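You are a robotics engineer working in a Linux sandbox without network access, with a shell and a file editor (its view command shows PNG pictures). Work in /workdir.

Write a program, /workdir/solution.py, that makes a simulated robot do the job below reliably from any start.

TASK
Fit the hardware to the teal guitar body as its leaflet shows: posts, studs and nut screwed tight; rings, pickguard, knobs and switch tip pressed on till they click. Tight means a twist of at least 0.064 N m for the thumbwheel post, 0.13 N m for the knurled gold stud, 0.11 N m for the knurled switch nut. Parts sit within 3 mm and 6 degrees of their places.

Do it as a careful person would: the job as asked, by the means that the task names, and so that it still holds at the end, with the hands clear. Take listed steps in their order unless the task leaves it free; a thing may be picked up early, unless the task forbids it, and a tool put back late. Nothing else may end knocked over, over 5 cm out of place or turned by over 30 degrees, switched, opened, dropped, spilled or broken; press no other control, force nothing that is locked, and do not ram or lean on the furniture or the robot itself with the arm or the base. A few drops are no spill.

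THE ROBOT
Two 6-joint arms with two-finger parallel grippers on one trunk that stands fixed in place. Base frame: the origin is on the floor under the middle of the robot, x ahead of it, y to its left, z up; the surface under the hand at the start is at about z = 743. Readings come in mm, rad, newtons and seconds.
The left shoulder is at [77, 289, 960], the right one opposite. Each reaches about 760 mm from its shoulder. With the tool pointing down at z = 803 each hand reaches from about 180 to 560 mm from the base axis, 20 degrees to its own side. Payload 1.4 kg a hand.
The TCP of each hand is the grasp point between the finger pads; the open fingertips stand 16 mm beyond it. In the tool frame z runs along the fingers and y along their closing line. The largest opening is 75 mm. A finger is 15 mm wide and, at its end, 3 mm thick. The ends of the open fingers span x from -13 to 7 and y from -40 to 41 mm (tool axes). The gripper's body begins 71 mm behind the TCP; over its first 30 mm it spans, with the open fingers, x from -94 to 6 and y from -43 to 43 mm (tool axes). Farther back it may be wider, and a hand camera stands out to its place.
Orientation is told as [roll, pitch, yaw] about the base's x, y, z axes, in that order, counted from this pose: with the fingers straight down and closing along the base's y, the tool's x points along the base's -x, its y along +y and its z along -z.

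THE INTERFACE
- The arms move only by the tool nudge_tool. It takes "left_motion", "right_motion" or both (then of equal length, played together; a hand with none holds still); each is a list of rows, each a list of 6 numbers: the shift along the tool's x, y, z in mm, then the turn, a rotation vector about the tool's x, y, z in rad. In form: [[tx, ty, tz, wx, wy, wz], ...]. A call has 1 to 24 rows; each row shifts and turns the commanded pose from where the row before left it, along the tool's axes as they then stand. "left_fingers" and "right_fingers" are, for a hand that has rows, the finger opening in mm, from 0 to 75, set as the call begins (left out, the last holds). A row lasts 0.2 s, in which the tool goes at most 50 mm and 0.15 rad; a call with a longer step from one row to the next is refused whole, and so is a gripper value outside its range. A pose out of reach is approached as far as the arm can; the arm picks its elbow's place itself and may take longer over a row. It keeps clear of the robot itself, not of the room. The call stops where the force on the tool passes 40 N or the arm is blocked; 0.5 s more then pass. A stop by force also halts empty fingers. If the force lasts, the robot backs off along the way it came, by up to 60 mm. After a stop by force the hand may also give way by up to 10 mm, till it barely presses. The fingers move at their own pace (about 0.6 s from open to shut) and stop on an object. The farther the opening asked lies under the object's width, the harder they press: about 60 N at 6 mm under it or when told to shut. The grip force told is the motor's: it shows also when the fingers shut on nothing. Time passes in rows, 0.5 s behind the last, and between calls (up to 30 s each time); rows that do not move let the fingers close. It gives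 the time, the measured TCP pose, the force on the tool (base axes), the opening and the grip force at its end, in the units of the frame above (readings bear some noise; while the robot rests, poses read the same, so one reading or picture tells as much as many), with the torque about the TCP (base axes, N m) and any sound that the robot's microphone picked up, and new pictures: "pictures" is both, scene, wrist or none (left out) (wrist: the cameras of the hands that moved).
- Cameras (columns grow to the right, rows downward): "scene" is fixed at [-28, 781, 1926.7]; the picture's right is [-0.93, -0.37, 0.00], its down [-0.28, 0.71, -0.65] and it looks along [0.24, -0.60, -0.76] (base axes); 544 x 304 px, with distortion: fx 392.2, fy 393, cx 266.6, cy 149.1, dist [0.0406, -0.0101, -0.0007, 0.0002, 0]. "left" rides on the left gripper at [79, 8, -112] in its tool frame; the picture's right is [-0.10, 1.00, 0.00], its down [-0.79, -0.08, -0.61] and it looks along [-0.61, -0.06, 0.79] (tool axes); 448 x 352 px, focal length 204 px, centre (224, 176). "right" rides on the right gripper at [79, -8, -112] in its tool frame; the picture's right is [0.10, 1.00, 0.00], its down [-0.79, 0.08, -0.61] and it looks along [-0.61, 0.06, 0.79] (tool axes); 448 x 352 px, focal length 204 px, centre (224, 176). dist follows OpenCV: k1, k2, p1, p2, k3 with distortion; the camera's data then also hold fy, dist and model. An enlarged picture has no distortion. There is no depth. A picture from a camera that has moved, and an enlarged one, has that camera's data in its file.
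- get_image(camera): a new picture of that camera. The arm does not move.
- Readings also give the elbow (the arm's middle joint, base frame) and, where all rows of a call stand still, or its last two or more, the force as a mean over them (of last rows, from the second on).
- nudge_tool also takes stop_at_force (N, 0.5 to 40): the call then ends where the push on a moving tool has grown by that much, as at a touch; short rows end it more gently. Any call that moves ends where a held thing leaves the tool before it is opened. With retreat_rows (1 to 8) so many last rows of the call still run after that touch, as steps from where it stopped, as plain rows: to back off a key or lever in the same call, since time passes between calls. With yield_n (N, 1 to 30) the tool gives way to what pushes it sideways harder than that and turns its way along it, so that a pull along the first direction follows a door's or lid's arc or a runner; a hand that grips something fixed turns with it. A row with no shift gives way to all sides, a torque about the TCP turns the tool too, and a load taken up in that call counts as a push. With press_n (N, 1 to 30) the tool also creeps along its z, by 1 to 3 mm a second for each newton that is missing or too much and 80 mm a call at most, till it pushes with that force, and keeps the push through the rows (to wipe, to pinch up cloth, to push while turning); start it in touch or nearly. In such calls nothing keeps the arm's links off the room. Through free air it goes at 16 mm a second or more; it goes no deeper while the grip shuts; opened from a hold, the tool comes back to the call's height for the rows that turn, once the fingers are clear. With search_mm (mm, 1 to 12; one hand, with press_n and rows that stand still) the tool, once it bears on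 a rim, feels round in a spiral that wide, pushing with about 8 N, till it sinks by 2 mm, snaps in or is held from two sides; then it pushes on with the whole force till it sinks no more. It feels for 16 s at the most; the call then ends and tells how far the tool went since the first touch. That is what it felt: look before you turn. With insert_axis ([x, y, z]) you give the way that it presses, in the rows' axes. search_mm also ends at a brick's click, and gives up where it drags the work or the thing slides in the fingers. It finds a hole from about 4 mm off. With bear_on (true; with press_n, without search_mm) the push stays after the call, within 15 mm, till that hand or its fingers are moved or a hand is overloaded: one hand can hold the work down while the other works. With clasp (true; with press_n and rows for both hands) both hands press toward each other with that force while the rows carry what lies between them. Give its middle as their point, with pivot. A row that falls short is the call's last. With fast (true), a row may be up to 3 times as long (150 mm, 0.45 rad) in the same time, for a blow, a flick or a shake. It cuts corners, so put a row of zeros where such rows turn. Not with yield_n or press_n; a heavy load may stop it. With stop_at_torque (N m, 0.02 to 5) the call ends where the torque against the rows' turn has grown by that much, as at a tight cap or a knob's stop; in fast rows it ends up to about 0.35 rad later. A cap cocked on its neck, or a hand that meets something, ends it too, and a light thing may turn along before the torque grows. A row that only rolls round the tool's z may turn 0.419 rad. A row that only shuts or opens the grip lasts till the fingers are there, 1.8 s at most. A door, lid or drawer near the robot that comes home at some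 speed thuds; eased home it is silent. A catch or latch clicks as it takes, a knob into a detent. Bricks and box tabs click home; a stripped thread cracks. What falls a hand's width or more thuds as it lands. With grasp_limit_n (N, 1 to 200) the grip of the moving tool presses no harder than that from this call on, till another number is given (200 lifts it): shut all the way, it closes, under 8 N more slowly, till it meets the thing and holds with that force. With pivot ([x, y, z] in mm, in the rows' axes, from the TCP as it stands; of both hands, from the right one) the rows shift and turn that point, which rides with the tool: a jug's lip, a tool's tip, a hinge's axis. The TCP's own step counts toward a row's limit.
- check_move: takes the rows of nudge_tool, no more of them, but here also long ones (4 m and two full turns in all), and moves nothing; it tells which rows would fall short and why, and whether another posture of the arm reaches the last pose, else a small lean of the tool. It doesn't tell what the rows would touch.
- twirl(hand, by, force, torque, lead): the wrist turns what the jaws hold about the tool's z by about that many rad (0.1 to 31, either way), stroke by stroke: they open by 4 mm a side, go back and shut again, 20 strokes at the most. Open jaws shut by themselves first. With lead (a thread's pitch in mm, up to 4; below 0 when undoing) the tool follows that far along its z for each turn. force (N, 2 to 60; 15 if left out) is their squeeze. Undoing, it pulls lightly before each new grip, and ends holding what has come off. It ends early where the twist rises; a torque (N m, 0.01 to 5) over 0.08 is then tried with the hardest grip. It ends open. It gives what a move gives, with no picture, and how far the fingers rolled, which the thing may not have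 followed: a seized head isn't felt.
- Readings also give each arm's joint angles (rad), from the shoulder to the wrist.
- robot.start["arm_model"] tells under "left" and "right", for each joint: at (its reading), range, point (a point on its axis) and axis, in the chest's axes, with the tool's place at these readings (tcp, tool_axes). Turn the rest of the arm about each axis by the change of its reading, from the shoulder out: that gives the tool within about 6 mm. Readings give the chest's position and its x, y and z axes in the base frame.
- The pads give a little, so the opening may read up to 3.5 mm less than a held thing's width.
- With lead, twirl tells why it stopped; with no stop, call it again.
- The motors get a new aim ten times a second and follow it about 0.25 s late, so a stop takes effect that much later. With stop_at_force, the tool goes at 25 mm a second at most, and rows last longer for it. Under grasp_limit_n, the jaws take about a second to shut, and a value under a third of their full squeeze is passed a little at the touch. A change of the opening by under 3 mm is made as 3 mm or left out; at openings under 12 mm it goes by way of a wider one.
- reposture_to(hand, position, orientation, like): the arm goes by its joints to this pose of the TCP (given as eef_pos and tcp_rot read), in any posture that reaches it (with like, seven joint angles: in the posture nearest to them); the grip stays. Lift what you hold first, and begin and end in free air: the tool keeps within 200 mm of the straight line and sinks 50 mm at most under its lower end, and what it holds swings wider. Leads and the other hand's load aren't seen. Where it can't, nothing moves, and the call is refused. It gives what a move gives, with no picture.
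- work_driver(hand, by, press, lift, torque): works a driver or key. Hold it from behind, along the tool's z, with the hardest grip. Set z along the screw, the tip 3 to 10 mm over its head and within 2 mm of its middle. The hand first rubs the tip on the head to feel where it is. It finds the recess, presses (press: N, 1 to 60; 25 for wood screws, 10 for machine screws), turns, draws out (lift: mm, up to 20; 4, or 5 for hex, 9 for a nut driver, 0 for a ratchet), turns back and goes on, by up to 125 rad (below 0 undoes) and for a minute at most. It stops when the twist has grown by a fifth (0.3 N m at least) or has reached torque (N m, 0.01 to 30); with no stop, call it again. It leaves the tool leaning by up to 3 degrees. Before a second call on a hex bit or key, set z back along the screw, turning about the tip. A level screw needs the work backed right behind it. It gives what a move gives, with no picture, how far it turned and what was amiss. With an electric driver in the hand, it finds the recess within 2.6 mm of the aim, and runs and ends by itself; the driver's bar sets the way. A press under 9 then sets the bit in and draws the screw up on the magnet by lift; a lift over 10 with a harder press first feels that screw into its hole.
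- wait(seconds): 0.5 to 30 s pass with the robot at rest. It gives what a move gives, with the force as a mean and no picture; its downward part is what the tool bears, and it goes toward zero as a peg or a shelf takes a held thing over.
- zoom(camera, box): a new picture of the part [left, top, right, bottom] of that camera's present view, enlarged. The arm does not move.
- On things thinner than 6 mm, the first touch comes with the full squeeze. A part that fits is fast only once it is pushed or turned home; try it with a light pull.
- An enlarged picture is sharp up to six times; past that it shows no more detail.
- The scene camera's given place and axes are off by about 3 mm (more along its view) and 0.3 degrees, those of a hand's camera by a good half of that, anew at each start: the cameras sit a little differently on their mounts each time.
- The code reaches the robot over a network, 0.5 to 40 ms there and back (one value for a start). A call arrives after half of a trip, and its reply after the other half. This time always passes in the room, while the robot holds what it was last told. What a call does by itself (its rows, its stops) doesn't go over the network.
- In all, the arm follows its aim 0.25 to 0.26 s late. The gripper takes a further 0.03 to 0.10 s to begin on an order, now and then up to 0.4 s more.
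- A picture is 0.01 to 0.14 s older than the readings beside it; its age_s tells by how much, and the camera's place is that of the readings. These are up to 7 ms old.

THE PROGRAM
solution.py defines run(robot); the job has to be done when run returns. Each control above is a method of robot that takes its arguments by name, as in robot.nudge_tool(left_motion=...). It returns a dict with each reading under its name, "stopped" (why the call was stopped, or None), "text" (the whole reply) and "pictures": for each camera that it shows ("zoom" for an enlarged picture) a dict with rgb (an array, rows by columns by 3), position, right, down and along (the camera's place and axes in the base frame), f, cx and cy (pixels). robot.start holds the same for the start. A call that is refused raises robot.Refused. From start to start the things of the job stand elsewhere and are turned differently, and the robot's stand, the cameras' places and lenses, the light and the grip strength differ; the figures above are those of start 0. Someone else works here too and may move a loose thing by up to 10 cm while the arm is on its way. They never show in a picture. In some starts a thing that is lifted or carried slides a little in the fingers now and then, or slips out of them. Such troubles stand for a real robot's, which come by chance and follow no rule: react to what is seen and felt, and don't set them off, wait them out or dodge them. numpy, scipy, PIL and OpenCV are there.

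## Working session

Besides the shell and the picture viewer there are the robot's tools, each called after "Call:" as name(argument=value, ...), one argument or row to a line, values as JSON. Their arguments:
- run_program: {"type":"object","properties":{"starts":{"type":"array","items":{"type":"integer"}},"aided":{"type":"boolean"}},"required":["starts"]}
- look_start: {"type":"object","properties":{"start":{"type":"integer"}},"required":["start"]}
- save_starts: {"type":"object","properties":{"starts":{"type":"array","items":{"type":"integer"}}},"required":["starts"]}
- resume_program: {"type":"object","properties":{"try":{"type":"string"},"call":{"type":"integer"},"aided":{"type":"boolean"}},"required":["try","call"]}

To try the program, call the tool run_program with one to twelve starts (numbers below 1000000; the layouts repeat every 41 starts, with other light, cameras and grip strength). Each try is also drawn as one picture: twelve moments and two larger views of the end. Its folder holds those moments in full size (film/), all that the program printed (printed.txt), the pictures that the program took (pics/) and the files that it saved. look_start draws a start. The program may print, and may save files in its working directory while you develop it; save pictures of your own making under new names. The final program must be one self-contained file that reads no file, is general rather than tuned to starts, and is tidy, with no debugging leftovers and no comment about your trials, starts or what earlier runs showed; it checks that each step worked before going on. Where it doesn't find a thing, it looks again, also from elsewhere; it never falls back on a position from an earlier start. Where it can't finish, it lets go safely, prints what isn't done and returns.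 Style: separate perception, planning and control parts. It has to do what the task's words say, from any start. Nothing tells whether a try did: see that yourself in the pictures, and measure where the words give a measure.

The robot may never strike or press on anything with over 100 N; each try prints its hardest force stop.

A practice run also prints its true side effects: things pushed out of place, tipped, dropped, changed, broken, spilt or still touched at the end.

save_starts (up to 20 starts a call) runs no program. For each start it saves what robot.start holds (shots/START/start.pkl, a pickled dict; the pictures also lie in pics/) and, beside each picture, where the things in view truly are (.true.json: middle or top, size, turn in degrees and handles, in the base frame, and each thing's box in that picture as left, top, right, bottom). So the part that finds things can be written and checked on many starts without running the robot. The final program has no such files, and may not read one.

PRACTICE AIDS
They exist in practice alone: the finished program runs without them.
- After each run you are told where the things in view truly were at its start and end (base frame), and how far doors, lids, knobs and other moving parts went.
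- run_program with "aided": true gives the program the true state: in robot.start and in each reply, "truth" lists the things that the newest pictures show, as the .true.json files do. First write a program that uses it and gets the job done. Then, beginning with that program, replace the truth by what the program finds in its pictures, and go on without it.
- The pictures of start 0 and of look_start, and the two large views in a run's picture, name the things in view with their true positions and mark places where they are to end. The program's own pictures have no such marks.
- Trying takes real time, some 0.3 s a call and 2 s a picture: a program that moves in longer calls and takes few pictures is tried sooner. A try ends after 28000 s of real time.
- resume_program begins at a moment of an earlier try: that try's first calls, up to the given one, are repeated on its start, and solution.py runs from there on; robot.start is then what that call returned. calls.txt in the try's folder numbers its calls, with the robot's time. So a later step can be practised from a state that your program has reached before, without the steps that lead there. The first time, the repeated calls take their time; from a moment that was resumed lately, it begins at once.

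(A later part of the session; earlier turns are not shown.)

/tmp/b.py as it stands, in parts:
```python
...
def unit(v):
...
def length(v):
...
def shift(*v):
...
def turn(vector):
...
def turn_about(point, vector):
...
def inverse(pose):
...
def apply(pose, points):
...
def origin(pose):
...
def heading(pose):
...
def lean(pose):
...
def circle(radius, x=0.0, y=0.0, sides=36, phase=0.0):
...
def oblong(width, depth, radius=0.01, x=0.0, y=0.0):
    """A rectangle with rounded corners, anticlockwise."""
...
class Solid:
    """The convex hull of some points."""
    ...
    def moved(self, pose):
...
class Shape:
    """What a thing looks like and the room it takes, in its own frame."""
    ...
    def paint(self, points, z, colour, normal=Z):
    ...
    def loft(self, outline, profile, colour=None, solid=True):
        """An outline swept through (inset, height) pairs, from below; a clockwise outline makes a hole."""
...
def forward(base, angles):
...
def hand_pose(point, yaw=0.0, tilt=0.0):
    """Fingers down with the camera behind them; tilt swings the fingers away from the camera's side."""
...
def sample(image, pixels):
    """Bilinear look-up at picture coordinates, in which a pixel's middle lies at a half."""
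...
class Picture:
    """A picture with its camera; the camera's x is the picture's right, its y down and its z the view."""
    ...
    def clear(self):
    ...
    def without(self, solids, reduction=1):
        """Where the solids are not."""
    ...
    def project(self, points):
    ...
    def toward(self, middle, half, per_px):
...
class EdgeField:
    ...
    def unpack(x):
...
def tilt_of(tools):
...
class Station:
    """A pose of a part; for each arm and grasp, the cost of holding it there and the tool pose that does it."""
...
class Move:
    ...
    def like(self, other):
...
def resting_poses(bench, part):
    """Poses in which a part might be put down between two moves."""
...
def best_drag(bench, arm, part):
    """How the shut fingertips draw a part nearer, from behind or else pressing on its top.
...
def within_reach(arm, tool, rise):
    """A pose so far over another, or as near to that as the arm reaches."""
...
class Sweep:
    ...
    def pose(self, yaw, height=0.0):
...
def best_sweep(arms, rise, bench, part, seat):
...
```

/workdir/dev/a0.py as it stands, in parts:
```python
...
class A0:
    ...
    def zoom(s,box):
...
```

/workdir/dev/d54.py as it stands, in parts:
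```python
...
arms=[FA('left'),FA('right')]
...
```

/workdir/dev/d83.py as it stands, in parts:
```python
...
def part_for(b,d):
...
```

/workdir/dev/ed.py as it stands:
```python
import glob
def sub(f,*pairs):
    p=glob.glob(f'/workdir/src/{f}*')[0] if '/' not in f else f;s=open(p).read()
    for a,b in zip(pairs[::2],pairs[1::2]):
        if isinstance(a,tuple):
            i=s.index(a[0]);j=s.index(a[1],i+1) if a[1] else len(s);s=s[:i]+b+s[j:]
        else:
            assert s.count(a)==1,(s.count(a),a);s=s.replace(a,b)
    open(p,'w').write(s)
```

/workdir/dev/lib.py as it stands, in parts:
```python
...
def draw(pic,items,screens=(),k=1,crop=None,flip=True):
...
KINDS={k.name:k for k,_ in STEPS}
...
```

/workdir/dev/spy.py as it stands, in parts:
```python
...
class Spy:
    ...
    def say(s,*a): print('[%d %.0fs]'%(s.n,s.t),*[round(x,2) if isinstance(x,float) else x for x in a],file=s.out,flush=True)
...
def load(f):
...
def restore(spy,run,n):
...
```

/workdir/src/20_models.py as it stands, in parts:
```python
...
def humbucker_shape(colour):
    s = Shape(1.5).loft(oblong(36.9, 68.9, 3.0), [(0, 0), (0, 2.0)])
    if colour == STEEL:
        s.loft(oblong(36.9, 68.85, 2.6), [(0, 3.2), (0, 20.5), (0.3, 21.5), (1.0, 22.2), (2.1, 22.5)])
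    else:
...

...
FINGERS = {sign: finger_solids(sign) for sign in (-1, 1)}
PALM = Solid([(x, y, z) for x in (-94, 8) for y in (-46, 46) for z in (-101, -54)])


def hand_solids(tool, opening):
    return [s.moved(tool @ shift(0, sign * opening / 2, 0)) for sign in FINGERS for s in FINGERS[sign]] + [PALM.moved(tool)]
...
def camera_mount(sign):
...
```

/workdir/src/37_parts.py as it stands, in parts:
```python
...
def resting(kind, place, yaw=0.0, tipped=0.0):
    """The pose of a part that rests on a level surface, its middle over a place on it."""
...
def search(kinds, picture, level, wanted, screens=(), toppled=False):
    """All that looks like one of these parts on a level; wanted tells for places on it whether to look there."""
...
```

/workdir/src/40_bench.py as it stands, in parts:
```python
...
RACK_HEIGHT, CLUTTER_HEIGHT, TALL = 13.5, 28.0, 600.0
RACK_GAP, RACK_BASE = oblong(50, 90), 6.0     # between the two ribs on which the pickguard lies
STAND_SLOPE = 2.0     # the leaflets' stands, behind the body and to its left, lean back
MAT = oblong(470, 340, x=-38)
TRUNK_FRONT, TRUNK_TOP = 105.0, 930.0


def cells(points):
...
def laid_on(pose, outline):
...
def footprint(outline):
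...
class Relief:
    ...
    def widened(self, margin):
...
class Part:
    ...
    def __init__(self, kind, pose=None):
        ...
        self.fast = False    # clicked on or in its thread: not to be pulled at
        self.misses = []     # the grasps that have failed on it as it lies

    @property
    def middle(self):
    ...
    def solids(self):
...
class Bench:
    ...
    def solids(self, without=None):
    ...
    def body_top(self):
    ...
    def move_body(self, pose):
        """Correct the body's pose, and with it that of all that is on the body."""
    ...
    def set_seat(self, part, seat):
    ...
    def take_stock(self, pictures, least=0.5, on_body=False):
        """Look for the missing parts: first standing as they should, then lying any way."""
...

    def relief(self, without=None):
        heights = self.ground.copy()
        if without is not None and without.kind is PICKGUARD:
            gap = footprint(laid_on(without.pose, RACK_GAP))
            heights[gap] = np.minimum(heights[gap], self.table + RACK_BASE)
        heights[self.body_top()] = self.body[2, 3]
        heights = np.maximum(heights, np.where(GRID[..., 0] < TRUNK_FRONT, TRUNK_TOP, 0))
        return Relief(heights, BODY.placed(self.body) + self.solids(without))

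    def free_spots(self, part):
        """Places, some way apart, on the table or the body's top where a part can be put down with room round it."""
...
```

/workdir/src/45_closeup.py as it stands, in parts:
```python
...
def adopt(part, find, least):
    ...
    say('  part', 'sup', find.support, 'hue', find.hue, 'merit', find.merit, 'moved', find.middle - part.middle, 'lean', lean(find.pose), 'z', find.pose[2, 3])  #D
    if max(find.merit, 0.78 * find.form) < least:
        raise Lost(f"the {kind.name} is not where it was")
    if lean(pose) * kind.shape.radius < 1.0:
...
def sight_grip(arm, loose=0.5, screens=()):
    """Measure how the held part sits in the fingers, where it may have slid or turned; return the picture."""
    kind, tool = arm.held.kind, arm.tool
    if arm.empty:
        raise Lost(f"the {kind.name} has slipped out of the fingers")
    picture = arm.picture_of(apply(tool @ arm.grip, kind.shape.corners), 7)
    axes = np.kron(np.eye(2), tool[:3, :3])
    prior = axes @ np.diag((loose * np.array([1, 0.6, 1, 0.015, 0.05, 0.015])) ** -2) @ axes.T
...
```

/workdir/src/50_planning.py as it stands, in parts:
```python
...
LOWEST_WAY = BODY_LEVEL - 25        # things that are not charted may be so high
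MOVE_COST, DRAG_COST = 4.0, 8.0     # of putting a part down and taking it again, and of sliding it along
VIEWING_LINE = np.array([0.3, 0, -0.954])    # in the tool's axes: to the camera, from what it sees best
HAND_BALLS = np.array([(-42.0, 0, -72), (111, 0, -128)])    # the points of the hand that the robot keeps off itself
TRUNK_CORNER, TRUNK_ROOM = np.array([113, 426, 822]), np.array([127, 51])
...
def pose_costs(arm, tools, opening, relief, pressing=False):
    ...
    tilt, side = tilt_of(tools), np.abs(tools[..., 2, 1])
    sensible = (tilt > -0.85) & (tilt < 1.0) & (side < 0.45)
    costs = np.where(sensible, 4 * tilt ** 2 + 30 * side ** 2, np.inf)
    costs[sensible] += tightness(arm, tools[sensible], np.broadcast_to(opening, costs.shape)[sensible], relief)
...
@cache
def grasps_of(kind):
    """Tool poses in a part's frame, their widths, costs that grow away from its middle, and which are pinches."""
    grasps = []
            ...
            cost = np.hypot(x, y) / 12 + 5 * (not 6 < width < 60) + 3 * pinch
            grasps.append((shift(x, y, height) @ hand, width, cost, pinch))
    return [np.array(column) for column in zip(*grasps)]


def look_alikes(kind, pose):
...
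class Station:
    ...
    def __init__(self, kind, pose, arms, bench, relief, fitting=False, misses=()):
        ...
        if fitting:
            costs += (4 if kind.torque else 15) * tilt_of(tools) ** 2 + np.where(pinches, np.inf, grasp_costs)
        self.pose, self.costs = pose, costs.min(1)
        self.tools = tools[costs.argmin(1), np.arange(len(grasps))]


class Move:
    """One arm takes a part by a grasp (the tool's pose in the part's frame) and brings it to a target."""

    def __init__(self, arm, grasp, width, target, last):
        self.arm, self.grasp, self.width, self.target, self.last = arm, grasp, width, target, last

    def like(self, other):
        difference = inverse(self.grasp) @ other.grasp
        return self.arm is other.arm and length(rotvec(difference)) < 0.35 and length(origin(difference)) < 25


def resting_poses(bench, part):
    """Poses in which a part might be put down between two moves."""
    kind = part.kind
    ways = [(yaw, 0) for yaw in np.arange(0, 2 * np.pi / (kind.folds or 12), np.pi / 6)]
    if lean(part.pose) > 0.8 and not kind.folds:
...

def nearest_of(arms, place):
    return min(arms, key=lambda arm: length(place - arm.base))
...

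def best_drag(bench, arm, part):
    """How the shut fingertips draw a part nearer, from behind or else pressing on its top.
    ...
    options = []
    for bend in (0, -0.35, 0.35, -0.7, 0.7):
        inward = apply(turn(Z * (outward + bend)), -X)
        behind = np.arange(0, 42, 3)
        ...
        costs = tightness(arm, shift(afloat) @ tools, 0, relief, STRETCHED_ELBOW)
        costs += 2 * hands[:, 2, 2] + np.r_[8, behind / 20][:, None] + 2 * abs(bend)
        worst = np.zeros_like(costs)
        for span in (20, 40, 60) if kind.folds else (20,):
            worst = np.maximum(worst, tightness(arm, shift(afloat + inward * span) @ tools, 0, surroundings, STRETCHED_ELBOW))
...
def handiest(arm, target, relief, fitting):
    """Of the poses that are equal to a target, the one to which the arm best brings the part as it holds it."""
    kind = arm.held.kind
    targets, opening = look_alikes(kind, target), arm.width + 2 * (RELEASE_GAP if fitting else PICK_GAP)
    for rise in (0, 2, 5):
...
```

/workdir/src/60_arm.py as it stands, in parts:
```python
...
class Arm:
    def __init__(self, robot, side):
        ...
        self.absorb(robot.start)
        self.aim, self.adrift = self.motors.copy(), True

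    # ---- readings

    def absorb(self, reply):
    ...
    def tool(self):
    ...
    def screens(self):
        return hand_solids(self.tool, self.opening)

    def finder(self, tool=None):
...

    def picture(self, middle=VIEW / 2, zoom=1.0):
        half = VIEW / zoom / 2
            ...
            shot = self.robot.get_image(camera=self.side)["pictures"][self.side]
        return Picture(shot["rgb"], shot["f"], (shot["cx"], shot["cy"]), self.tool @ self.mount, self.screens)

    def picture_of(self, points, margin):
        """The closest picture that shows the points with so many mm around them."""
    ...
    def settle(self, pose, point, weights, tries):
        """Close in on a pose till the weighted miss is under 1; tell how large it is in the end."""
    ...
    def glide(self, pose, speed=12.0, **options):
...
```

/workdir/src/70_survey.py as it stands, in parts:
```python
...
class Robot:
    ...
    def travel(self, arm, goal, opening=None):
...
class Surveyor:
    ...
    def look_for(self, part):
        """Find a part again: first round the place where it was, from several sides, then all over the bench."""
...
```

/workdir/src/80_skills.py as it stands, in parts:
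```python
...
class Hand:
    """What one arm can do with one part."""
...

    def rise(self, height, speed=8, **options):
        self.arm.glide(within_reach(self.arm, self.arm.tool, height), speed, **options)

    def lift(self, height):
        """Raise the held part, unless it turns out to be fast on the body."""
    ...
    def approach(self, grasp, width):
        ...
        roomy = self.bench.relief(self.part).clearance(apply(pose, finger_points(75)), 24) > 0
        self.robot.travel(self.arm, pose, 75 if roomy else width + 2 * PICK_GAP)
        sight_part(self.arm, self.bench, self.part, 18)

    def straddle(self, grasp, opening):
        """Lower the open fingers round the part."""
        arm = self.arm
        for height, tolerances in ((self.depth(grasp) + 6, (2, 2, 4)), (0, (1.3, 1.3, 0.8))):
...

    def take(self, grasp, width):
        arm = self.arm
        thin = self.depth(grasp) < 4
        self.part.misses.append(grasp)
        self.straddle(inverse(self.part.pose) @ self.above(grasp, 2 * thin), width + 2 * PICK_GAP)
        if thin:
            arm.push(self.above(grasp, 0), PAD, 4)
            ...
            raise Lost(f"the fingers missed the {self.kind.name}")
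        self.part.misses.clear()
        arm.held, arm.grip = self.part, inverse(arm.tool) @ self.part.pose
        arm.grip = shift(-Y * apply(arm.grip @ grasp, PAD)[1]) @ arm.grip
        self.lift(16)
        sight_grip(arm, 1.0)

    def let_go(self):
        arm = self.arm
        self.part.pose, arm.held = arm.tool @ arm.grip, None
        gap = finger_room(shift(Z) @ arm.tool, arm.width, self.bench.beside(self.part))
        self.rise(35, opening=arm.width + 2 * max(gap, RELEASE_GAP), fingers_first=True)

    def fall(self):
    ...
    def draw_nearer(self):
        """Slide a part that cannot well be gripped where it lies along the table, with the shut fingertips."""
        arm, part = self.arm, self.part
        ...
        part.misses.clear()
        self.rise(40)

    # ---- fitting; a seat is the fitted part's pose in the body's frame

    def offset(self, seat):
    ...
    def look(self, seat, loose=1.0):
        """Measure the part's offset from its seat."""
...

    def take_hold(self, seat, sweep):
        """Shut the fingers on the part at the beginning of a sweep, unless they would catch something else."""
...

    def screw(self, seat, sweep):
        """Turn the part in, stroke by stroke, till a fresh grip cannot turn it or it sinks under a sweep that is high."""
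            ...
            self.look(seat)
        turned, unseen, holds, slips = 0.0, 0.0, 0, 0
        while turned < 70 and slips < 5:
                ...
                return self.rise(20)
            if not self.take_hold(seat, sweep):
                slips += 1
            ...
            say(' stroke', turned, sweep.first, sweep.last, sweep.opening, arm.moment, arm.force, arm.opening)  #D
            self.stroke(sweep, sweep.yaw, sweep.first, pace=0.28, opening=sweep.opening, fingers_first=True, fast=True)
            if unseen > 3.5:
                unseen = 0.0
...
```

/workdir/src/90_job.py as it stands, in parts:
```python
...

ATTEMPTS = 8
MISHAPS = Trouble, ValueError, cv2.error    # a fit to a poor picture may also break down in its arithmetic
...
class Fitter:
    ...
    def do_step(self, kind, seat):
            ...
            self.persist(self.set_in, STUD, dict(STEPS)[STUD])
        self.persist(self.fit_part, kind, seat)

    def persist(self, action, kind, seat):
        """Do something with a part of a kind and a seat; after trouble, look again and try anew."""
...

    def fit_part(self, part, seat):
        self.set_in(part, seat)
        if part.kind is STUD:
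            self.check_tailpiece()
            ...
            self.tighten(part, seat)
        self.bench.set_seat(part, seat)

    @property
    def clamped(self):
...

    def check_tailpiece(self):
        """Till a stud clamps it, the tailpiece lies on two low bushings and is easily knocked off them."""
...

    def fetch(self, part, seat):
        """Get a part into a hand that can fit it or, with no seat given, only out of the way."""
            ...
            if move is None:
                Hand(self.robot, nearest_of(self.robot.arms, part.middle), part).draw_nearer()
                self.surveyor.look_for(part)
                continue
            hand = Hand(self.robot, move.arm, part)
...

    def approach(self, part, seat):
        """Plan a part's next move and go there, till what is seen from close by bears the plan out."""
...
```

```bash
cd /workdir; cp -r src src_bak_ctx9; cd dev; cat > e1.py <<'E'
from ed import sub
sub('20','''    s = Shape(1.5).loft(oblong(36.9, 68.9, 3.0), [(0, 0), (0, 2.0)])
''','''    s = Shape(1.5).loft(oblong(36.9, 68.9, 3.0), [(0, 0), (0, 2.0)]).paint(circle(13, sides=12) * [1, 2], 0, GOLD, -Z)
''',
'''PALM = Solid([(x, y, z) for x in (-94, 8) for y in (-46, 46) for z in (-101, -54)])
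''','''PALM = Solid([(x, y, z) for x in (-94, 8) for y in (-46, 46) for z in (-101, -54)])
TRUNK_FRONT, TRUNK_TOP, TRUNK_SIDE = 166.0, 860.0, 460.0
TRUNK_EDGE = Solid([(TRUNK_FRONT + x, y, TRUNK_TOP + z) for x in (-45, 3) for y in (-60, 60) for z in (-30, 0)])
''')
sub('40','''TRUNK_FRONT, TRUNK_TOP = 105.0, 930.0
''','''TRUNK = (GRID[..., 0] < TRUNK_FRONT) & (np.abs(GRID[..., 1]) < TRUNK_SIDE)
''',
'''        heights = np.maximum(heights, np.where(GRID[..., 0] < TRUNK_FRONT, TRUNK_TOP, 0))
''','''        heights[TRUNK] = TRUNK_TOP
''',
'''RACK_GAP, RACK_BASE = oblong(50, 90), 6.0     # between the two ribs on which the pickguard lies''',
'''RACK_GAP, RACK_BASE = oblong(50, 90), 6.0     # between the rack's ribs''',
('''        if without is not None and without.kind is PICKGUARD:''','''        heights[self.body_top()]'''),
'''        if without is not None:
            gap = self.rack_gap(without) & (heights <= self.table + RACK_HEIGHT)
            heights[gap] = np.minimum(heights[gap], self.table + RACK_BASE)
''',
'''    def relief(self, without=None):''','''    def rack_gap(self, part):
        """Where the rack is taken to have no ribs: under the pickguard's middle, or round a part that lies on its base."""
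        if part.kind is PICKGUARD:
            return footprint(laid_on(part.pose, RACK_GAP))
        on_base = abs(part.corners[:, 2].min() - self.table - RACK_BASE) < 3
        return footprint(part.middle[:2] + circle(part.kind.shape.radius + 40)) & on_base

    def relief(self, without=None):''',
'''        self.misses = []     # the grasps that have failed on it as it lies
''','''        self.misses = []     # the grasps that have failed on it as it lies
        self.snags = []      # the directions in which it would not slide
''')
sub('45','''    if max(find.merit, 0.78 * find.form) < least:
''','''    if max(find.merit, 0.78 * find.form * (lean(pose) < 2.5 or find.hue > 0.3)) < least:
''',
'''    kind, tool = arm.held.kind, arm.tool
    if arm.empty:''','''    kind = arm.held.kind
    if arm.empty:''',
'''    picture = arm.picture_of(apply(tool @ arm.grip, kind.shape.corners), 7)
''','''    picture, tool = arm.picture_of(apply(arm.tool @ arm.grip, kind.shape.corners), 7), arm.tool
''')
sub('60','''        return hand_solids(self.tool, self.opening)
''','''        x, y, _ = origin(self.tool @ self.mount)
        return hand_solids(self.tool, self.opening) + [TRUNK_EDGE.moved(shift(Y * y))] * int(x < TRUNK_FRONT + 12)
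''',
'''        self.aim, self.adrift = self.motors.copy(), True

    # ---- readings''','''        self.aim, self.adrift = self.motors.copy(), True
        self.usual_offset = self.offset_of(robot.start["pictures"][side])

    # ---- readings''',
('''    def picture(self, middle=VIEW / 2, zoom=1.0):''','''        return Picture(shot["rgb"]'''),
'''    def offset_of(self, shot):
        return shot["position"] - origin(forward(self.base, self.motors) @ camera_mount(self.sign))

    def shoot(self, middle, zoom):
        half = VIEW / zoom / 2
        middle = np.clip(middle, half, VIEW - half)
        if zoom > 1.05:
            return self.robot.zoom(camera=self.side, box=np.r_[middle - half, middle + half].tolist())["pictures"]["zoom"]
        return self.robot.get_image(camera=self.side)["pictures"][self.side]

    def picture(self, middle=VIEW / 2, zoom=1.0):
        """Take a picture; if its camera's place shows that the arm has crept on since it was read, read it again."""
        shot = self.shoot(middle, zoom)
        if length(self.offset_of(shot) - self.usual_offset) > 0.9:
            say('  crept', self.offset_of(shot) - self.usual_offset)  #D
            self.absorb(self.robot.wait(seconds=0.5))
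            shot = self.shoot(middle, zoom)
        self.usual_offset += (self.offset_of(shot) - self.usual_offset) / 4
''')
sub('50','''    sensible = (tilt > -0.85) & (tilt < 1.0) & (side < 0.45)
''','''    sensible = (np.abs(tilt) < 1.4) & (side < 0.9)
''',
'''            costs += (4 if kind.torque else 15) * tilt_of(tools) ** 2 + np.where(pinches, np.inf, grasp_costs)
''','''            tilts = tilt_of(tools)
            costs += (4 if kind.torque else 15) * tilts ** 2 + np.where(pinches | (np.abs(tilts) > 1), np.inf, grasp_costs)
''',
'''            grasps.append((shift(x, y, height) @ hand, width, cost, pinch))
    return''','''            grasps.append((shift(x, y, height) @ hand, width, cost, pinch))
    if kind.folds and len(kind.lying):
        grasps += edgewise_grasps(kind)
    return''',
'''@cache
def grasps_of(kind):''','''def edgewise_grasps(kind):
    """Pinches by its top and bottom for an oblong part that lies on its side."""
    breadth, _, thickness = np.ptp(kind.shape.corners, axis=0)
    place = inverse(resting(kind, 0 * Z, 0, np.pi / 2)) @ shift(Z * max(breadth - 9, breadth / 2 + 2))
    return [(place @ hand_pose(0 * Z, yaw, tilt) @ shift(-PAD), thickness, 3, True)
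            for yaw in (-np.pi / 2, np.pi / 2) for tilt in np.radians(np.arange(-40, 55, 10))]


@cache
def grasps_of(kind):''',
('''class Move:''','''    def like(self, other):'''),
'''class Move:
    """The cheapest way for one arm to take a part from a station to one of some others, given what remains to do there.

    Its grasp is the tool's pose in the part's frame.
    """

    def __init__(self, kind, arms, start, stations, remaining):
        totals = start.costs + np.array([station.costs for station in stations]) + np.reshape(remaining, (-1, 1, 1))
        station, arm, grasp = np.unravel_index(totals.argmin(), totals.shape)
        self.cost, self.arm, self.width = totals.min(), arms[arm], grasps_of(kind)[1][grasp]
        self.grasp = inverse(start.pose) @ start.tools[arm, grasp]
        self.target, self.last = stations[station].pose, stations[station].fitting
        say('plan', kind.name, 'n', len(stations), 'total', totals.min(), 'pick', start.costs[arm, grasp], 'put', stations[station].costs[arm, grasp], arms[arm].side, 'w', self.width, 'tilt', tilt_of(start.tools[arm, grasp]), tilt_of(stations[station].tools[arm, grasp]), 'side', start.tools[arm, grasp][2, 1], stations[station].tools[arm, grasp][2, 1], 'lean', lean(start.pose), lean(self.target), 'from', origin(start.pose), 'to', station, origin(self.target), 'mins', start.costs.min(1))  #D

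''',
'''        self.pose, self.costs = pose, costs.min(1)
''','''        self.pose, self.fitting, self.costs = pose, fitting, costs.min(1)
''',
('''def nearest_of(arms, place):''','''def best_drag('''),
'''def tipping_poses(bench, arm, part):
    """Leaning poses from which a part that is let go falls upright, or else from its back onto its side."""
    corners = part.kind.shape.corners
    roll, pitch = np.arctan(np.ptp(corners[:, :2], axis=0) / np.ptp(corners[:, 2]))    # at which it is in balance
    leans = [Y * roll / 3, X * pitch / 3, Y * (roll - 0.18), X * (pitch - 0.15)]
    leans += [Y * (np.pi - roll - 0.25)] * int(lean(part.pose) > 2.4)
    pivots = [corners[apply(turn(vector), corners)[:, 2].argmin()] for vector in leans]
    spots = [spot for spot in bench.free_spots(part) if spot[2] < bench.table + 1]
    return [resting(part.kind, spot + Z * (4 - pivot[2]), yaw) @ turn_about(pivot, vector)
            for spot in sorted(spots, key=lambda spot: abs(length((spot - arm.base)[:2]) - 360))[:5]
            for yaw in np.arange(8) * np.pi / 4 for pivot, vector in zip(pivots, leans)]


def nearest_of(arms, place):
    return min(arms, key=lambda arm: length(place - arm.base))


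def onward_costs(kind, stations, detours):
    """What it costs to bring a part from each station to the first, by further stations if need be."""
    costs = np.array([station.costs for station in stations])
    stopovers = np.add(detours, MOVE_COST * (2 if kind in (POST, STUD) else 1))
    remaining = np.r_[0, np.full(len(stations) - 1, np.inf)]
    for _ in range(3):
        onward = (costs + remaining[:, None, None]).min(0)
        remaining = np.minimum(remaining, (costs + onward).min((1, 2)) + stopovers)
    return remaining


def next_move(bench, arms, part, goal=None):
    """The first move of the cheapest chain that takes a part to its goal or else out of the way.

    There is none for a part that had better be drawn nearer first.
    """
    kind, relief = part.kind, bench.relief(part)
    start = Station(kind, part.pose, arms, bench, relief, misses=part.misses)
    arm, taking = nearest_of(arms, part.middle), start.costs.min()
    far = length((part.middle - arm.base)[:2]) > 450
    if np.isinf(taking) or (far and taking > DRAG_COST and taking > DRAG_COST + best_drag(bench, arm, part)[0]):
        return None
    stations = [] if goal is None else [Station(kind, goal, arms, bench, relief, fitting=True)]
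    if goal is None or (start.costs + stations[0].costs).min() >= taking + stations[0].costs.min() + MOVE_COST:
        stations += [Station(kind, pose, arms, bench, relief) for pose in resting_poses(bench, part)]
    detours = [length(origin(station.pose) - part.middle) / 400 for station in stations]
    moves = []
    if stations:
        moves.append(Move(kind, arms, start, stations, detours if goal is None else onward_costs(kind, stations, detours)))
    if not moves or moves[0].cost > taking + TIPPING_COST:
        stations = [Station(kind, pose, arms, bench, relief) for pose in tipping_poses(bench, arm, part)]
        if stations:
            moves.append(Move(kind, arms, start, stations, [TIPPING_COST + 4 * lean(station.pose) for station in stations]))
    return min((move for move in moves if np.isfinite(move.cost)), key=lambda move: move.cost, default=None)


''',
'''MOVE_COST, DRAG_COST = 4.0, 8.0     # of putting a part down and taking it again, and of sliding it along
''','''MOVE_COST, DRAG_COST = 4.0, 8.0     # of putting a part down and taking it again, and of sliding it along
TIPPING_COST = 16.0                 # of setting it on an edge and letting it tip over
''',
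'''    for bend in (0, -0.35, 0.35, -0.7, 0.7):
''','''    for bend in np.linspace(-1.4, 1.4, 9) if part.snags else np.linspace(-0.7, 0.7, 5):
''',
''' + 2 * abs(bend)
''',''' + 2 * abs(bend)
        costs += sum(3 * max(snag @ inward, 0) ** 6 for snag in part.snags)
''')
sub('80','''        self.robot.travel(self.arm, pose, 75 if roomy else width + 2 * PICK_GAP)
''','''        try:
            self.robot.travel(self.arm, pose, 75 if roomy else width + 2 * PICK_GAP)
        except Trouble:
            self.part.misses.append(grasp)
            raise
''',
'''    def take(self, grasp, width):
''','''    def seize(self, grasp, width):
''',
'''        self.part.misses.clear()
        arm.held, arm.grip''','''        self.part.misses, self.part.snags = [], []
        arm.held, arm.grip''',
'''        self.lift(16)
        sight_grip(arm, 1.0)
''','''
    def take(self, grasp, width):
        self.seize(grasp, width)
        self.lift(16)
        sight_grip(self.arm, 1.0)
''',
'''    def let_go(self):
        arm = self.arm
''','''    def let_go(self):
        """Open the fingers and draw them up along their pads, so that neither scoops the part up."""
        arm = self.arm
''',
'''        self.rise(35, opening=arm.width + 2 * max(gap, RELEASE_GAP), fingers_first=True)
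''','''        clear = within_reach(arm, arm.tool @ shift(-35 * Y * arm.tool[2, 1]), 35)
        arm.glide(clear, 8, opening=arm.width + 2 * max(gap, RELEASE_GAP), fingers_first=True)
''',
'''    def rise(self, height, speed=8, **options):
        self.arm.glide(within_reach(self.arm, self.arm.tool, height), speed, **options)''',
'''    def rise(self, height, speed=8):
        self.arm.glide(within_reach(self.arm, self.arm.tool, height), speed)''',
'''        self.rise(40)

''','''        self.rise(40)
        return way

''',
'''along the table, with the shut fingertips."""''','''along the table with the shut fingertips; tell which way."""''',
('''    def screw(self, seat, sweep):''','''        turned, unseen, holds, slips'''),
'''    def reach_round(self, seat, sweep):
        """Lower the open fingers round a part in its thread, at the beginning of a sweep."""
        arm = self.arm
        self.robot.travel(arm, sweep.pose(sweep.first, 22), sweep.opening + 10)
        sweep.rise = max(sweep.rise, 0.7 * self.look(seat, 4)[2, 3])
        for height in (9, 0.5):
            arm.glide(sweep.pose(sweep.first, height), 6, opening=sweep.opening)
            arm.settle(sweep.pose(sweep.first, height), PAD, SWEEP_WEIGHTS, 5)
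            self.look(seat)

    def swing_back(self, sweep):
        self.stroke(sweep, sweep.yaw, sweep.first, pace=0.28, opening=sweep.opening, fingers_first=True, fast=True)

    def slacken(self, seat, sweep):
        """Turn the part back by a few strokes."""
        sweep.first, sweep.last = sweep.last, sweep.first
        self.reach_round(seat, sweep)
        for _ in range(3):
            if self.take_hold(sweep):
                self.stroke(sweep, sweep.first, sweep.last, rest=0, free=False)
                self.swing_back(sweep)
        self.rise(20)

    def screw(self, seat, sweep):
        """Turn the part in, stroke by stroke, till a fresh grip cannot turn it or it sinks under a sweep that is high."""
        arm, lowest = self.arm, sweep.rise
        self.reach_round(seat, sweep)
''',
'''            self.stroke(sweep, sweep.yaw, sweep.first, pace=0.28, opening=sweep.opening, fingers_first=True, fast=True)
            if unseen''','''            self.swing_back(sweep)
            if unseen''',
'def take_hold(self, seat, sweep):','def take_hold(self, sweep):','if not self.take_hold(seat, sweep):','if not self.take_hold(sweep):')
sub('90','ATTEMPTS = 8','ATTEMPTS = 10',
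'''        self.persist(self.fit_part, kind, seat)

''','''        height = self.persist(self.fit_part, kind, seat)
        if kind is STUD and height > 0.6:
            self.bed_tailpiece()

''',
'''    def fit_part(self, part, seat):
''','''    def fit_part(self, part, seat):
        """Put a part into its seat and make it fast; tell how high over the seat it seems to be."""
''',
'''        self.bench.set_seat(part, seat)

''','''        height = (inverse(self.bench.body @ seat) @ part.pose)[2, 3]
        self.bench.set_seat(part, seat)
        return height

''',
('''    def check_tailpiece(self):''','''    def fetch('''),
'''    def reopen(self, kind):
        """Take the fitted parts of a kind as not yet done; tell their seats."""
        fitted = {part: part.seat for part in self.bench.parts if part.kind is kind and part.seat is not None}
        for part in fitted:
            self.bench.set_seat(part, None)
        return list(fitted.values())

    def check_tailpiece(self):
        """Till a stud clamps it, the tailpiece lies on two low bushings and is easily knocked off them."""
        if not self.clamped:
            self.reopen(TAILPIECE)
            self.persist(self.fit_part, TAILPIECE, dict(STEPS)[TAILPIECE])

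    def bed_tailpiece(self):
        """A stud that is tight too high clamps the tailpiece on top of its bushings: ease the studs and jog it down."""
        seats = self.reopen(STUD)
        for seat in seats:
            self.persist(self.slacken, STUD, seat)
        self.persist(self.jog, TAILPIECE, *self.reopen(TAILPIECE))
        for seat in seats:
            self.persist(self.fit_part, STUD, seat)

    def slacken(self, part, seat):
        self.in_hand, sweep = part, best_sweep(self.robot.arms, 0, self.bench, part, seat)
        Hand(self.robot, sweep.arm, part).slacken(seat, sweep)

    def jog(self, part, seat):
        move = self.approach(part, seat)
        if move is not None:
            hand, part.fast = Hand(self.robot, move.arm, part), True
            hand.seize(move.grasp, move.width)
            turned = seat @ turn(Z * np.pi * round(heading(hand.look(seat, 3)) / np.pi))
            hand.rub(turned, part.kind.entries[0])
            hand.press(turned, 7)
            hand.let_go()
        self.bench.set_seat(part, seat)

''',
'''                Hand(self.robot, nearest_of(self.robot.arms, part.middle), part).draw_nearer()
                self.surveyor.look_for(part)
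''','''                self.draw_nearer(part)
''',
'''    def approach(self, part, seat):''','''    def draw_nearer(self, part):
        before = part.middle
        way = Hand(self.robot, nearest_of(self.robot.arms, before), part).draw_nearer()
        self.surveyor.look_for(part)
        part.snags = part.snags + [unit(way)] if length((part.middle - before)[:2]) < 2 else []

    def approach(self, part, seat):''')
E
python e1.py && cat d82.py d54.py | head -c 3000
```

```text
from d54 import *
import lib
for st in range(20):
    b=layout(st)
    for part in b.parts:
        if part.pose is not None:
            a=min(arms,key=lambda a:length(part.middle-a.base));d=length((part.middle-a.base)[:2])
            if d>610:
                s=Station(part.kind,part.pose,arms,b,b.relief(part));G=grasps_of(part.kind);c=s.costs.min(0)
                print(st,part.kind.name[-9:],int(d),'%.0f/%.0f'%(c[~G[3]].min(),c.min()),end=' | ')
"""planner on true layouts"""
from spy import *
class FA:
    def __init__(s,side): s.side=side;s.sign=1 if side=='left' else -1;s.base=np.array([60,300.*s.sign,959.9]);s.mount=camera_mount(s.sign)
    def as_read(s,q): return q
NAMES={'amber volume knob':VOLUME_KNOB,'black tone knob':TONE_KNOB,'cream pickguard':PICKGUARD,'gold tailpiece':TAILPIECE,'knurled gold stud':STUD,'round switch plate':PLATE,'saddle bridge':BRIDGE,**KINDS}
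def layout(st):
    N={}
    for g in sorted(glob.glob(f'/workdir/shots/{st}/pics/*.true.json')):
        d=json.load(open(g))
        for t in (d if isinstance(d,list) else d.get('things',d)): N[(t['name'],tuple(t['centre']))]=t
    b=Bench(shift(416,-180,785)@turn(-Z*np.pi/2));b.ground[:]=740;b.green[:]=GRID[...,0]>230;b.green[GRID[...,1]<-650]=0
    b.ground[GRID[...,1]<-690]=1300
    for t in N.values():
        k=NAMES.get(t['name'])
        if k:
            p=next(p for p in b.missing if p.kind is k);p.pose=resting(k,np.r_[t['centre'][:2],753.5 if k is PICKGUARD else 740],np.radians(t['yaw']))
    return b
arms=[FA('left'),FA('right')]
if __name__=='__main__':
  for st in range(20):
    b=layout(st);s0=lib.say
    for part,(k,seat) in zip(b.parts,STEPS):
        if part.pose is not None and min(length((part.middle-a.base)[:2]) for a in arms)>540:
            L=[];lib.say=lambda*a:L.append(a);a=min(arms,key=lambda a:length(part.middle-a.base));v=(part.middle-a.base)[:2]
            try:
                if next_move(b,arms,part,b.body@seat) is None: best_drag(b,a,part);lib.say=s0;say(st,round(length(v)),*L[-1])
                elif L[0][5]>11: lib.say=s0;say(st,round(length(v)),*L[0][:14])
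            except Trouble as e: print(st,e,k.name,round(length(v)),round(np.degrees(wrap(heading(part.pose)+np.pi/2-np.arctan2(v[1],v[0]),np.pi))))
            lib.say=s0
        if 0:
            part.pose=b.body@seat;t=time.time();r=b.relief(part)
            print('   ',k.name[-4:],[round(s.first-s.last,2) for a in arms for tl in (0,.1,.2,.3,.45) for s in [Sweep(a,tl,b,part,r)]].__repr__().replace('np.float64',''),round(time.time()-t,2))
        b.set_seat(part,seat)
```

```bash
cd /workdir/dev; python - <<'E'
from ed import sub
sub('90','hand, part.fast = Hand(self.robot, move.arm, part), True','hand = Hand(self.robot, move.arm, part)')
E
cat > d103.py <<'E'
from spy import *
F=restore(None,'035_start14',[int(f.split('_')[-1][:-4]) for f in sorted(glob.glob('/workdir/runs/035_start14/state_1??.pkl'))][0]);b=F.bench;arms=F.robot.arms
for i in map(int,sys.argv[1:]):
    k,seat=STEPS[i];p=next(p for p in b.parts if p.kind is k);m=p.middle
    for tip in (np.pi/2,np.pi):
        for yaw in (0,.8,1.6,3.1):
            p.pose=resting(k,np.r_[m[:2],b.table],yaw,tip);t=time.time();L=[];s0=lib.say;lib.say=lambda*a:L.append(a)
            mv=next_move(b,arms,p,b.body@seat);lib.say=s0;a=min(L,key=lambda a:a[5]) if L else ();say(yaw,len(L),round(time.time()-t),*a[1:22])
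E
(python d103.py 2 5 > /tmp/a.txt 2>&1 & python d103.py 7 > /tmp/b.txt 2>&1; wait); cat /tmp/a.txt /tmp/b.txt | head -c 5000
```

```text
0 2 4 tailpiece n 160 total 32.5 pick 3.45 put 7.9 left w 14.0 tilt 0.7 -0.87 side 0.0 0.28 lean 1.57 1.29
0.8 2 4 tailpiece n 160 total 31.5 pick 4.55 put 5.8 left w 14.0 tilt 0.87 -0.7 side 0.0 0.28 lean 1.57 1.29
1.6 2 3 tailpiece n 160 total 33.11 pick 4.06 put 7.9 left w 14.0 tilt 0.7 -0.87 side 0.0 0.28 lean 1.57 1.29
3.1 2 3 tailpiece n 160 total 31.5 pick 3.45 put 6.9 left w 14.0 tilt 0.7 -0.87 side 0.0 -0.28 lean 1.57 1.29
0 2 4 tailpiece n 200 total 31.35 pick 4.05 put 6.16 left w 17.2 tilt 0.79 -1.07 side 0.0 0.0 lean 3.14 1.29
0.8 2 3 tailpiece n 200 total 30.35 pick 3.05 put 6.16 left w 17.2 tilt 0.79 -1.07 side 0.0 0.0 lean 3.14 1.29
1.6 2 5 tailpiece n 200 total 31.66 pick 5.01 put 5.51 left w 17.2 tilt 0.87 -0.98 side 0.0 0.0 lean 3.14 1.29
3.1 2 5 tailpiece n 200 total 31.35 pick 4.05 put 6.16 left w 17.2 tilt 0.79 -1.07 side -0.0 0.0 lean 3.14 1.29
0 2 4 bridge n 160 total 31.69 pick 4.79 put 5.74 left w 11.5 tilt 0.87 -0.7 side 0.0 0.28 lean 1.57 1.29
0.8 2 3 bridge n 160 total 32.45 pick 5.55 put 5.74 left w 11.5 tilt 0.87 -0.7 side 0.0 0.28 lean 1.57 1.29
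1.6 2 3 bridge n 160 total 35.45 pick 3.45 put 10.83 left w 11.5 tilt 0.7 -0.87 side 0.0 0.28 lean 1.57 1.29
3.1 2 4 bridge n 160 total 32.01 pick 5.11 put 5.74 left w 11.5 tilt 0.87 -0.7 side 0.0 -0.28 lean 1.57 1.29
0 2 4 bridge n 200 total 29.76 pick 4.11 put 4.49 left w 14.1 tilt 0.87 -0.98 side 0.0 0.0 lean 3.14 1.29
0.8 2 3 bridge n 200 total 33.04 pick 4.05 put 7.83 left w 14.1 tilt 0.87 -0.98 side 0.0 0.0 lean 3.14 1.29
1.6 2 5 bridge n 200 total 34.51 pick 7.13 put 6.21 left w 14.1 tilt 0.79 -1.07 side 0.0 0.0 lean 3.14 1.29
3.1 2 3 bridge n 200 total 30.24 pick 4.58 put 4.49 left w 14.1 tilt 0.87 -0.98 side -0.0 0.0 lean 3.14 1.29
0 2 2 silver humbucker n 97 total 19.26 pick 5.94 put 6.19 right w 69.0 tilt -0.61 0.96 side 0.0 0.0 lean 1.57 0.0
0.8 2 3 silver humbucker n 160 total 25.72 pick 2.62 put 3.72 right w 69.0 tilt -0.17 0.55 side 0.0 0.0 lean 1.57 0.84
1.6 2 2 silver humbucker n 160 total 26.1 pick 3.01 put 3.72 right w 69.0 tilt -0.17 0.55 side 0.0 0.0 lean 1.57 0.84
3.1 2 2 silver humbucker n 160 total 35.64 pick 1.5 put 14.77 right w 22.5 tilt 0.0 0.0 side 0.0 -0.67 lean 1.57 0.84
0 2 2 silver humbucker n 200 total 32.04 pick 3.26 put 5.3 right w 69.0 tilt -0.44 0.84 side 0.0 0.0 lean 3.14 1.87
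0.8 2 2 silver humbucker n 200 total 32.04 pick 3.26 put 5.3 right w 69.0 tilt -0.44 0.84 side 0.0 0.0 lean 3.14 1.87
1.6 2 2 silver humbucker n 200 total 32.38 pick 2.99 put 5.92 right w 69.0 tilt -0.35 0.92 side 0.0 0.0 lean 3.14 1.87
3.1 2 2 silver humbucker n 200 total 32.04 pick 3.26 put 5.3 right w 69.0 tilt -0.44 0.84 side 0.0 0.0 lean 3.14 1.87
```

```bash
cd /workdir/dev; python - <<'E'
from ed import sub
sub('50',('    leans = [Y * roll / 3','    pivots = '),'''    leans = [Y * roll / 3, X * pitch / 3, Y * (roll - 0.18)]
    if lean(part.pose) > 2.4:
        leans = [X * (pitch - 0.15), Y * (np.pi - roll - 0.25)]
''')
E
cat > d104.py <<'E'
from d83 import *
def state(run,n):
    k=max(m for m in (int(re.findall(r'state_(\d+)',f)[0]) for f in glob.glob(f'/workdir/runs/{run}/state_*.pkl')) if m<=n)
    F=restore(None,run,k)
    for p in F.bench.parts: p.__dict__.setdefault('snags',[])
    return F,load(f'/workdir/runs/{run}/pics.pkl')
def plan(run,n,i):
    F,P=state(run,n);k,seat=STEPS[i];d=[d for d in P if d['n']<=n and d['tag']=='part' and d['kind']==k.name][-1]
    p=part_for(F.bench,d);p.pose=d['pose'];t=time.time();m=next_move(F.bench,F.robot.arms,p,F.bench.body@seat)
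    if m is None: best_drag(F.bench,nearest_of(F.robot.arms,p.middle),p)
    print(round(time.time()-t),'s')
def again(run,n,name,least=.7):
    F,P=state(run,n);d=[d for d in P if d['n']<=n and d['tag']=='again'][-1];b=F.bench
    g=[e for e in P if e['n']<=n and e['tag']=='part' and e['kind']==name][-1]
    p=part_for(b,g);p.pose=None;b.move_body(d['G']);b.take_stock([unpack(d['pic'])],least,True);print(d['n'],None if p.pose is None else (p.middle,lean(p.pose)))
if __name__=='__main__':
    again('035_start14',1246,'silver humbucker');again('035_start14',1256,'silver humbucker',.6)
    plan('035_start3',1296,10);plan('035_start3',1407,10);plan('035_start17',1654,17);plan('035_start17',1604,17);plan('035_start13',421,3)
E
python d104.py 2>&1 | head -c 4000
```

```text
1245 None
1256 None
plan pickup ring n 37 total inf pick inf put inf left w 46.1 tilt -3.13 -3.14 side 0.0 0.0 lean 0.01 0.01 from [ 687.17 -309.15  737.6 ] to 0 [464.74 -27.   785.77] mins [ inf 5.18]
plan pickup ring n 120 total inf pick inf put inf left w 46.1 tilt -3.13 -3.14 side 0.0 0.45 lean 0.01 0.47 from [ 687.17 -309.15  737.6 ] to 0 [330.45 386.   754.85] mins [ inf 5.18]
drag pickup ring -2.83 [-46.     0.14   0.  ] tilt 0.66 side 0.01 [ 6.89 -5.08  5.79]
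3 s
plan pickup ring n 37 total inf pick inf put inf left w 46.1 tilt 3.13 -3.14 side -0.01 0.0 lean 0.01 0.01 from [ 630.43 -295.87  738.38] to 0 [464.74 -27.   785.77] mins [ inf 4.22]
plan pickup ring n 120 total inf pick inf put inf left w 46.1 tilt 3.13 -3.14 side -0.01 0.45 lean 0.01 0.47 from [ 630.43 -295.87  738.38] to 0 [330.45 386.   754.85] mins [ inf 4.22]
drag pickup ring 0.14 [-26.    -0.22   0.  ] tilt 0.29 side 0.29 [-0.02  0.56  2.63]
3 s
plan switch plate n 1 total 1.14 pick 1.03 put 0.11 right w 34 tilt -0.06 -0.08 side 0.01 -0.0 lean 0.02 0.0 from [ 570.12 -447.67  747.55] to 0 [ 509.9  -281.86  785.01] mins [ inf 0.53]
0 s
plan switch plate n 1 total 1.42 pick 1.31 put 0.11 right w 34 tilt -0.07 -0.08 side 0.01 -0.0 lean 0.02 0.0 from [ 580.14 -448.6   746.55] to 0 [ 509.9  -281.86  785.01] mins [ inf 0.65]
0 s
plan gold stud n 1 total 3.78 pick 2.29 put 1.48 left w 19.2 tilt -0.31 -0.31 side -0.0 0.0 lean 0.0 0.0 from [187.72 190.76 738.67] to 0 [413.81  15.26 775.15] mins [1.57 2.97]
0 s
```

```bash
cd /workdir/dev; cat > d105.py <<'E'
from d104 import *; from plot import *
F,P=state('035_start3',1296);b=F.bench
h=b.relief().widened(0)-b.table;im=cv2.applyColorMap(np.uint8(np.clip(h*4,0,255)),2);im[~b.green&(h<.5)]=(80,80,80)
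ims=[np.ascontiguousarray(im[::-1,::-1])]
F,P=state('035_start14',1246);b=F.bench;d=[d for d in P if d['n']<=1246 and d['tag']=='again'][-1];p=unpack(d['pic']);k=KINDS['silver humbucker']
part=next(q for q in b.parts if q.kind is k);part.pose=None
import lib;L=[];o=lib.locate
def loc(*a,**kw): L.append(o(*a,**kw));return L[-1]
lib.locate=loc;top=b.body_top()
search([k],p,b.table,lambda q:~top[cells(q)],b.solids(),True)
for f in sorted(L,key=lambda f:-f.form)[:8]: say(f.middle,lean(f.pose),f.support,f.form,f.hue,f.merit)
L=sorted([f for f in L if length(f.middle[:2]-[412,-418])<30],key=lambda f:-f.form)
for f in L[:3]: say('near',f.middle,lean(f.pose),f.support,f.form,f.hue,f.merit);ims.append(draw(p.toward(f.middle,55,.25),[(k.shape,f.pose)]))
cv2.imwrite('/workdir/v/a.png',np.vstack([cv2.resize(ims[0],(1320,750))[150:700],np.hstack((ims[1:]*3)[:3])]))
E
python d105.py 2>&1 | head -c 2000
```

```text
[ 415.35 -430.71  746.87] 2.97 0.58 0.57 0.0 0.31
[ 413.19 -418.79  761.18] 1.64 0.55 0.55 0.6 0.49
[ 414.61 -429.73  750.73] 0.21 0.47 0.47 0.5 0.39
[ 574.37 -617.29  748.03] 3.05 0.37 0.37 0.0 0.2
[ 396.83 -365.04  751.29] 3.04 0.36 0.36 0.0 0.2
[ 576.99 -620.99  753.91] 0.6 0.34 0.34 0.6 0.31
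[ 569.97 -716.59  748.69] 2.41 0.33 0.33 0.0 0.18
[ 573.61 -705.32  759.56] 0.86 0.32 0.32 1.0 0.32
near [ 415.35 -430.71  746.87] 2.97 0.58 0.57 0.0 0.31
near [ 413.19 -418.79  761.18] 1.64 0.55 0.55 0.6 0.49
near [ 414.61 -429.73  750.73] 0.21 0.47 0.47 0.5 0.39
```

View /workdir/v/a.png

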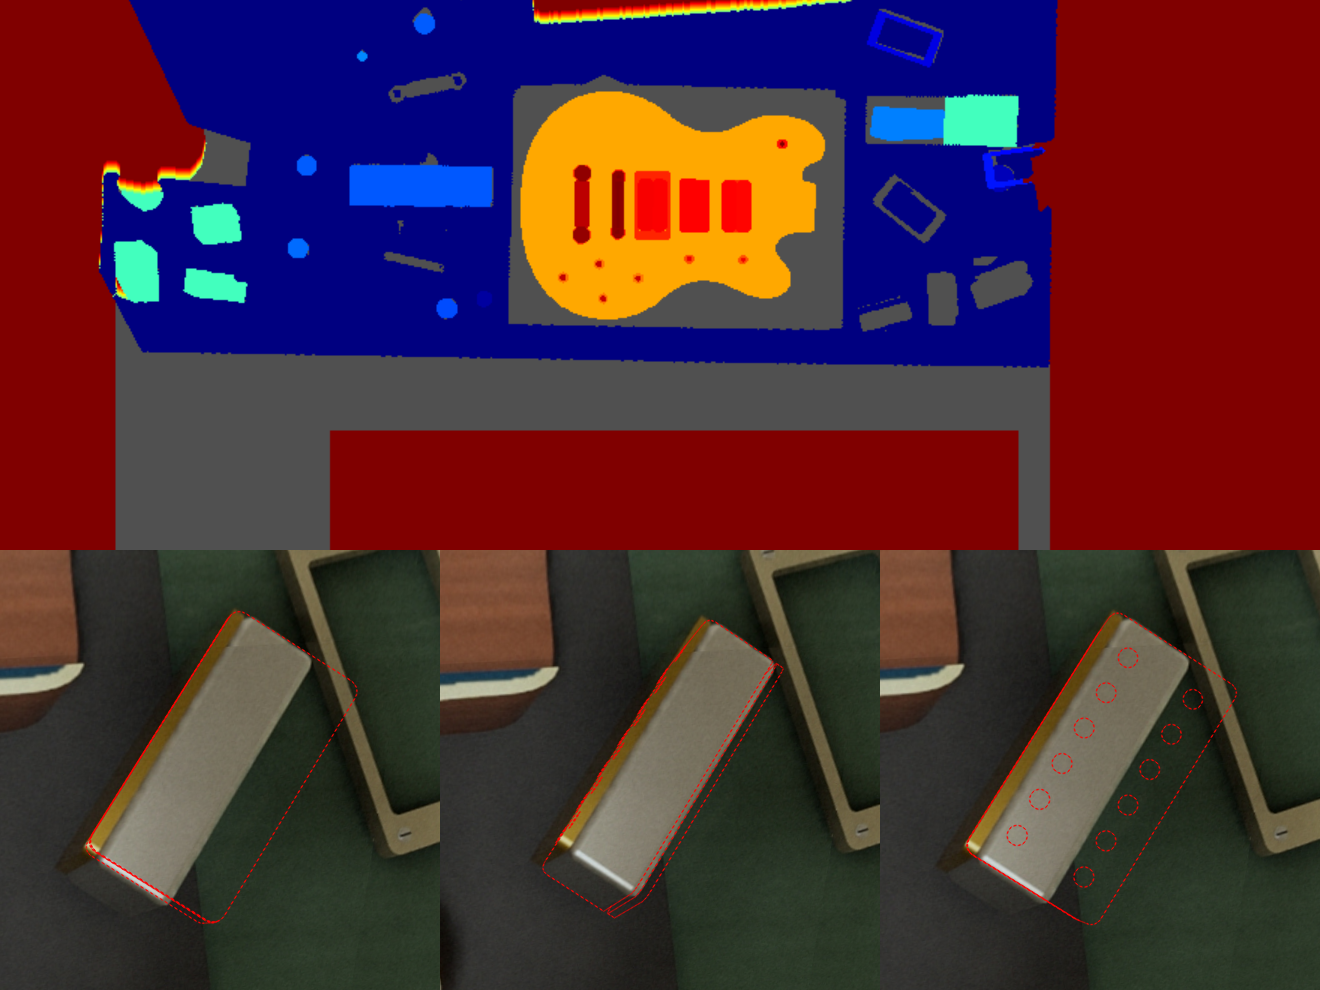

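```bash
cd /workdir/dev; cat > d106.py <<'E'
from d104 import *; from plot import *
names=set()
for g in glob.glob('/workdir/shots/[0-3]/pics/*.true.json'):
    d=json.load(open(g));names|={t['name'] for t in (d if isinstance(d,list) else d.get('things',d))}
print(names)
ims=[]
for st in (2,3,10,11,12,13,14,15,16,17,18,19):
    F,P=state(f'035_start{st}',135);b=F.bench;g=next(p for p in b.parts if p.kind is PICKGUARD);say(st,six(b.body)[[0,1,5]],six(inverse(b.body)@g.pose))
    if st in(3,10,16):
        p=unpack([d for d in P if d['tag']=='survey'][5]['pic']);u=np.dstack(np.meshgrid(np.arange(-80,160,.25),np.arange(50,-50,-.25)))
        im=sample(p.rgb,p.project(apply(g.pose,np.dstack([u,np.full(u.shape[:2],-8)]))))[...,::-1].copy()
        for x in range(-80,160,20): cv2.putText(im,'|%d'%x,((x+80)*4-2,12),0,.4,(0,0,255))
        for y in range(-40,50,10): cv2.putText(im,'-%d'%y,(0,(50-y)*4+4),0,.4,(0,0,255))
        ims.append(im)
cv2.imwrite('/workdir/v/a.png',np.vstack(ims))
E
python d106.py 2>&1 | head -c 2500
```

```text
{'cream humbucker', 'silver humbucker', 'pickup ring', 'saddle bridge', 'round switch plate', 'cream pickguard', 'amber volume knob', 'gold tailpiece', 'black humbucker', 'knurled gold stud', 'black tone knob', 'thumbwheel post'}
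2 [ 369.76 -224.29  -89.34] [294.14 115.6  -31.36  -1.26  -0.66   0.25]
3 [465.21 -30.47 -90.92] [290.31 112.27 -31.91  -0.42  -0.24  -1.94]
10 [ 365.37 -125.72  -89.21] [290.09 125.07 -31.87  -0.7   -0.65  -4.8 ]
11 [ 375.16 -221.38  -89.14] [293.94 123.33 -30.4   -0.16  -0.88   6.11]
12 [429.23 -62.24 -87.82] [286.01 125.31 -31.17  -0.09  -0.63  -0.45]
13 [ 369.96 -133.93  -91.33] [294.61 115.91 -31.39  -0.8   -0.54  -0.71]
14 [ 461.88 -227.14  -90.08] [292.02 117.92 -31.05  -0.12  -0.69  -0.06]
15 [419.91 -77.38 -89.99] [300.54 115.03 -30.86  -0.53  -0.37   0.66]
16 [424.75 -66.42 -88.53] [327.54 119.03 -31.36  -0.68  -0.55   2.81]
17 [ 425.63 -166.98  -88.31] [293.62 116.89 -29.92  -0.2   -0.6    0.01]
18 [ 408.03 -179.78  -90.65] [294.24 117.52 -30.05  -0.53  -0.48   0.11]
19 [ 417.01 -225.67  -89.85] [290.58 117.9  -30.43   0.17  -0.48  -0.16]
```

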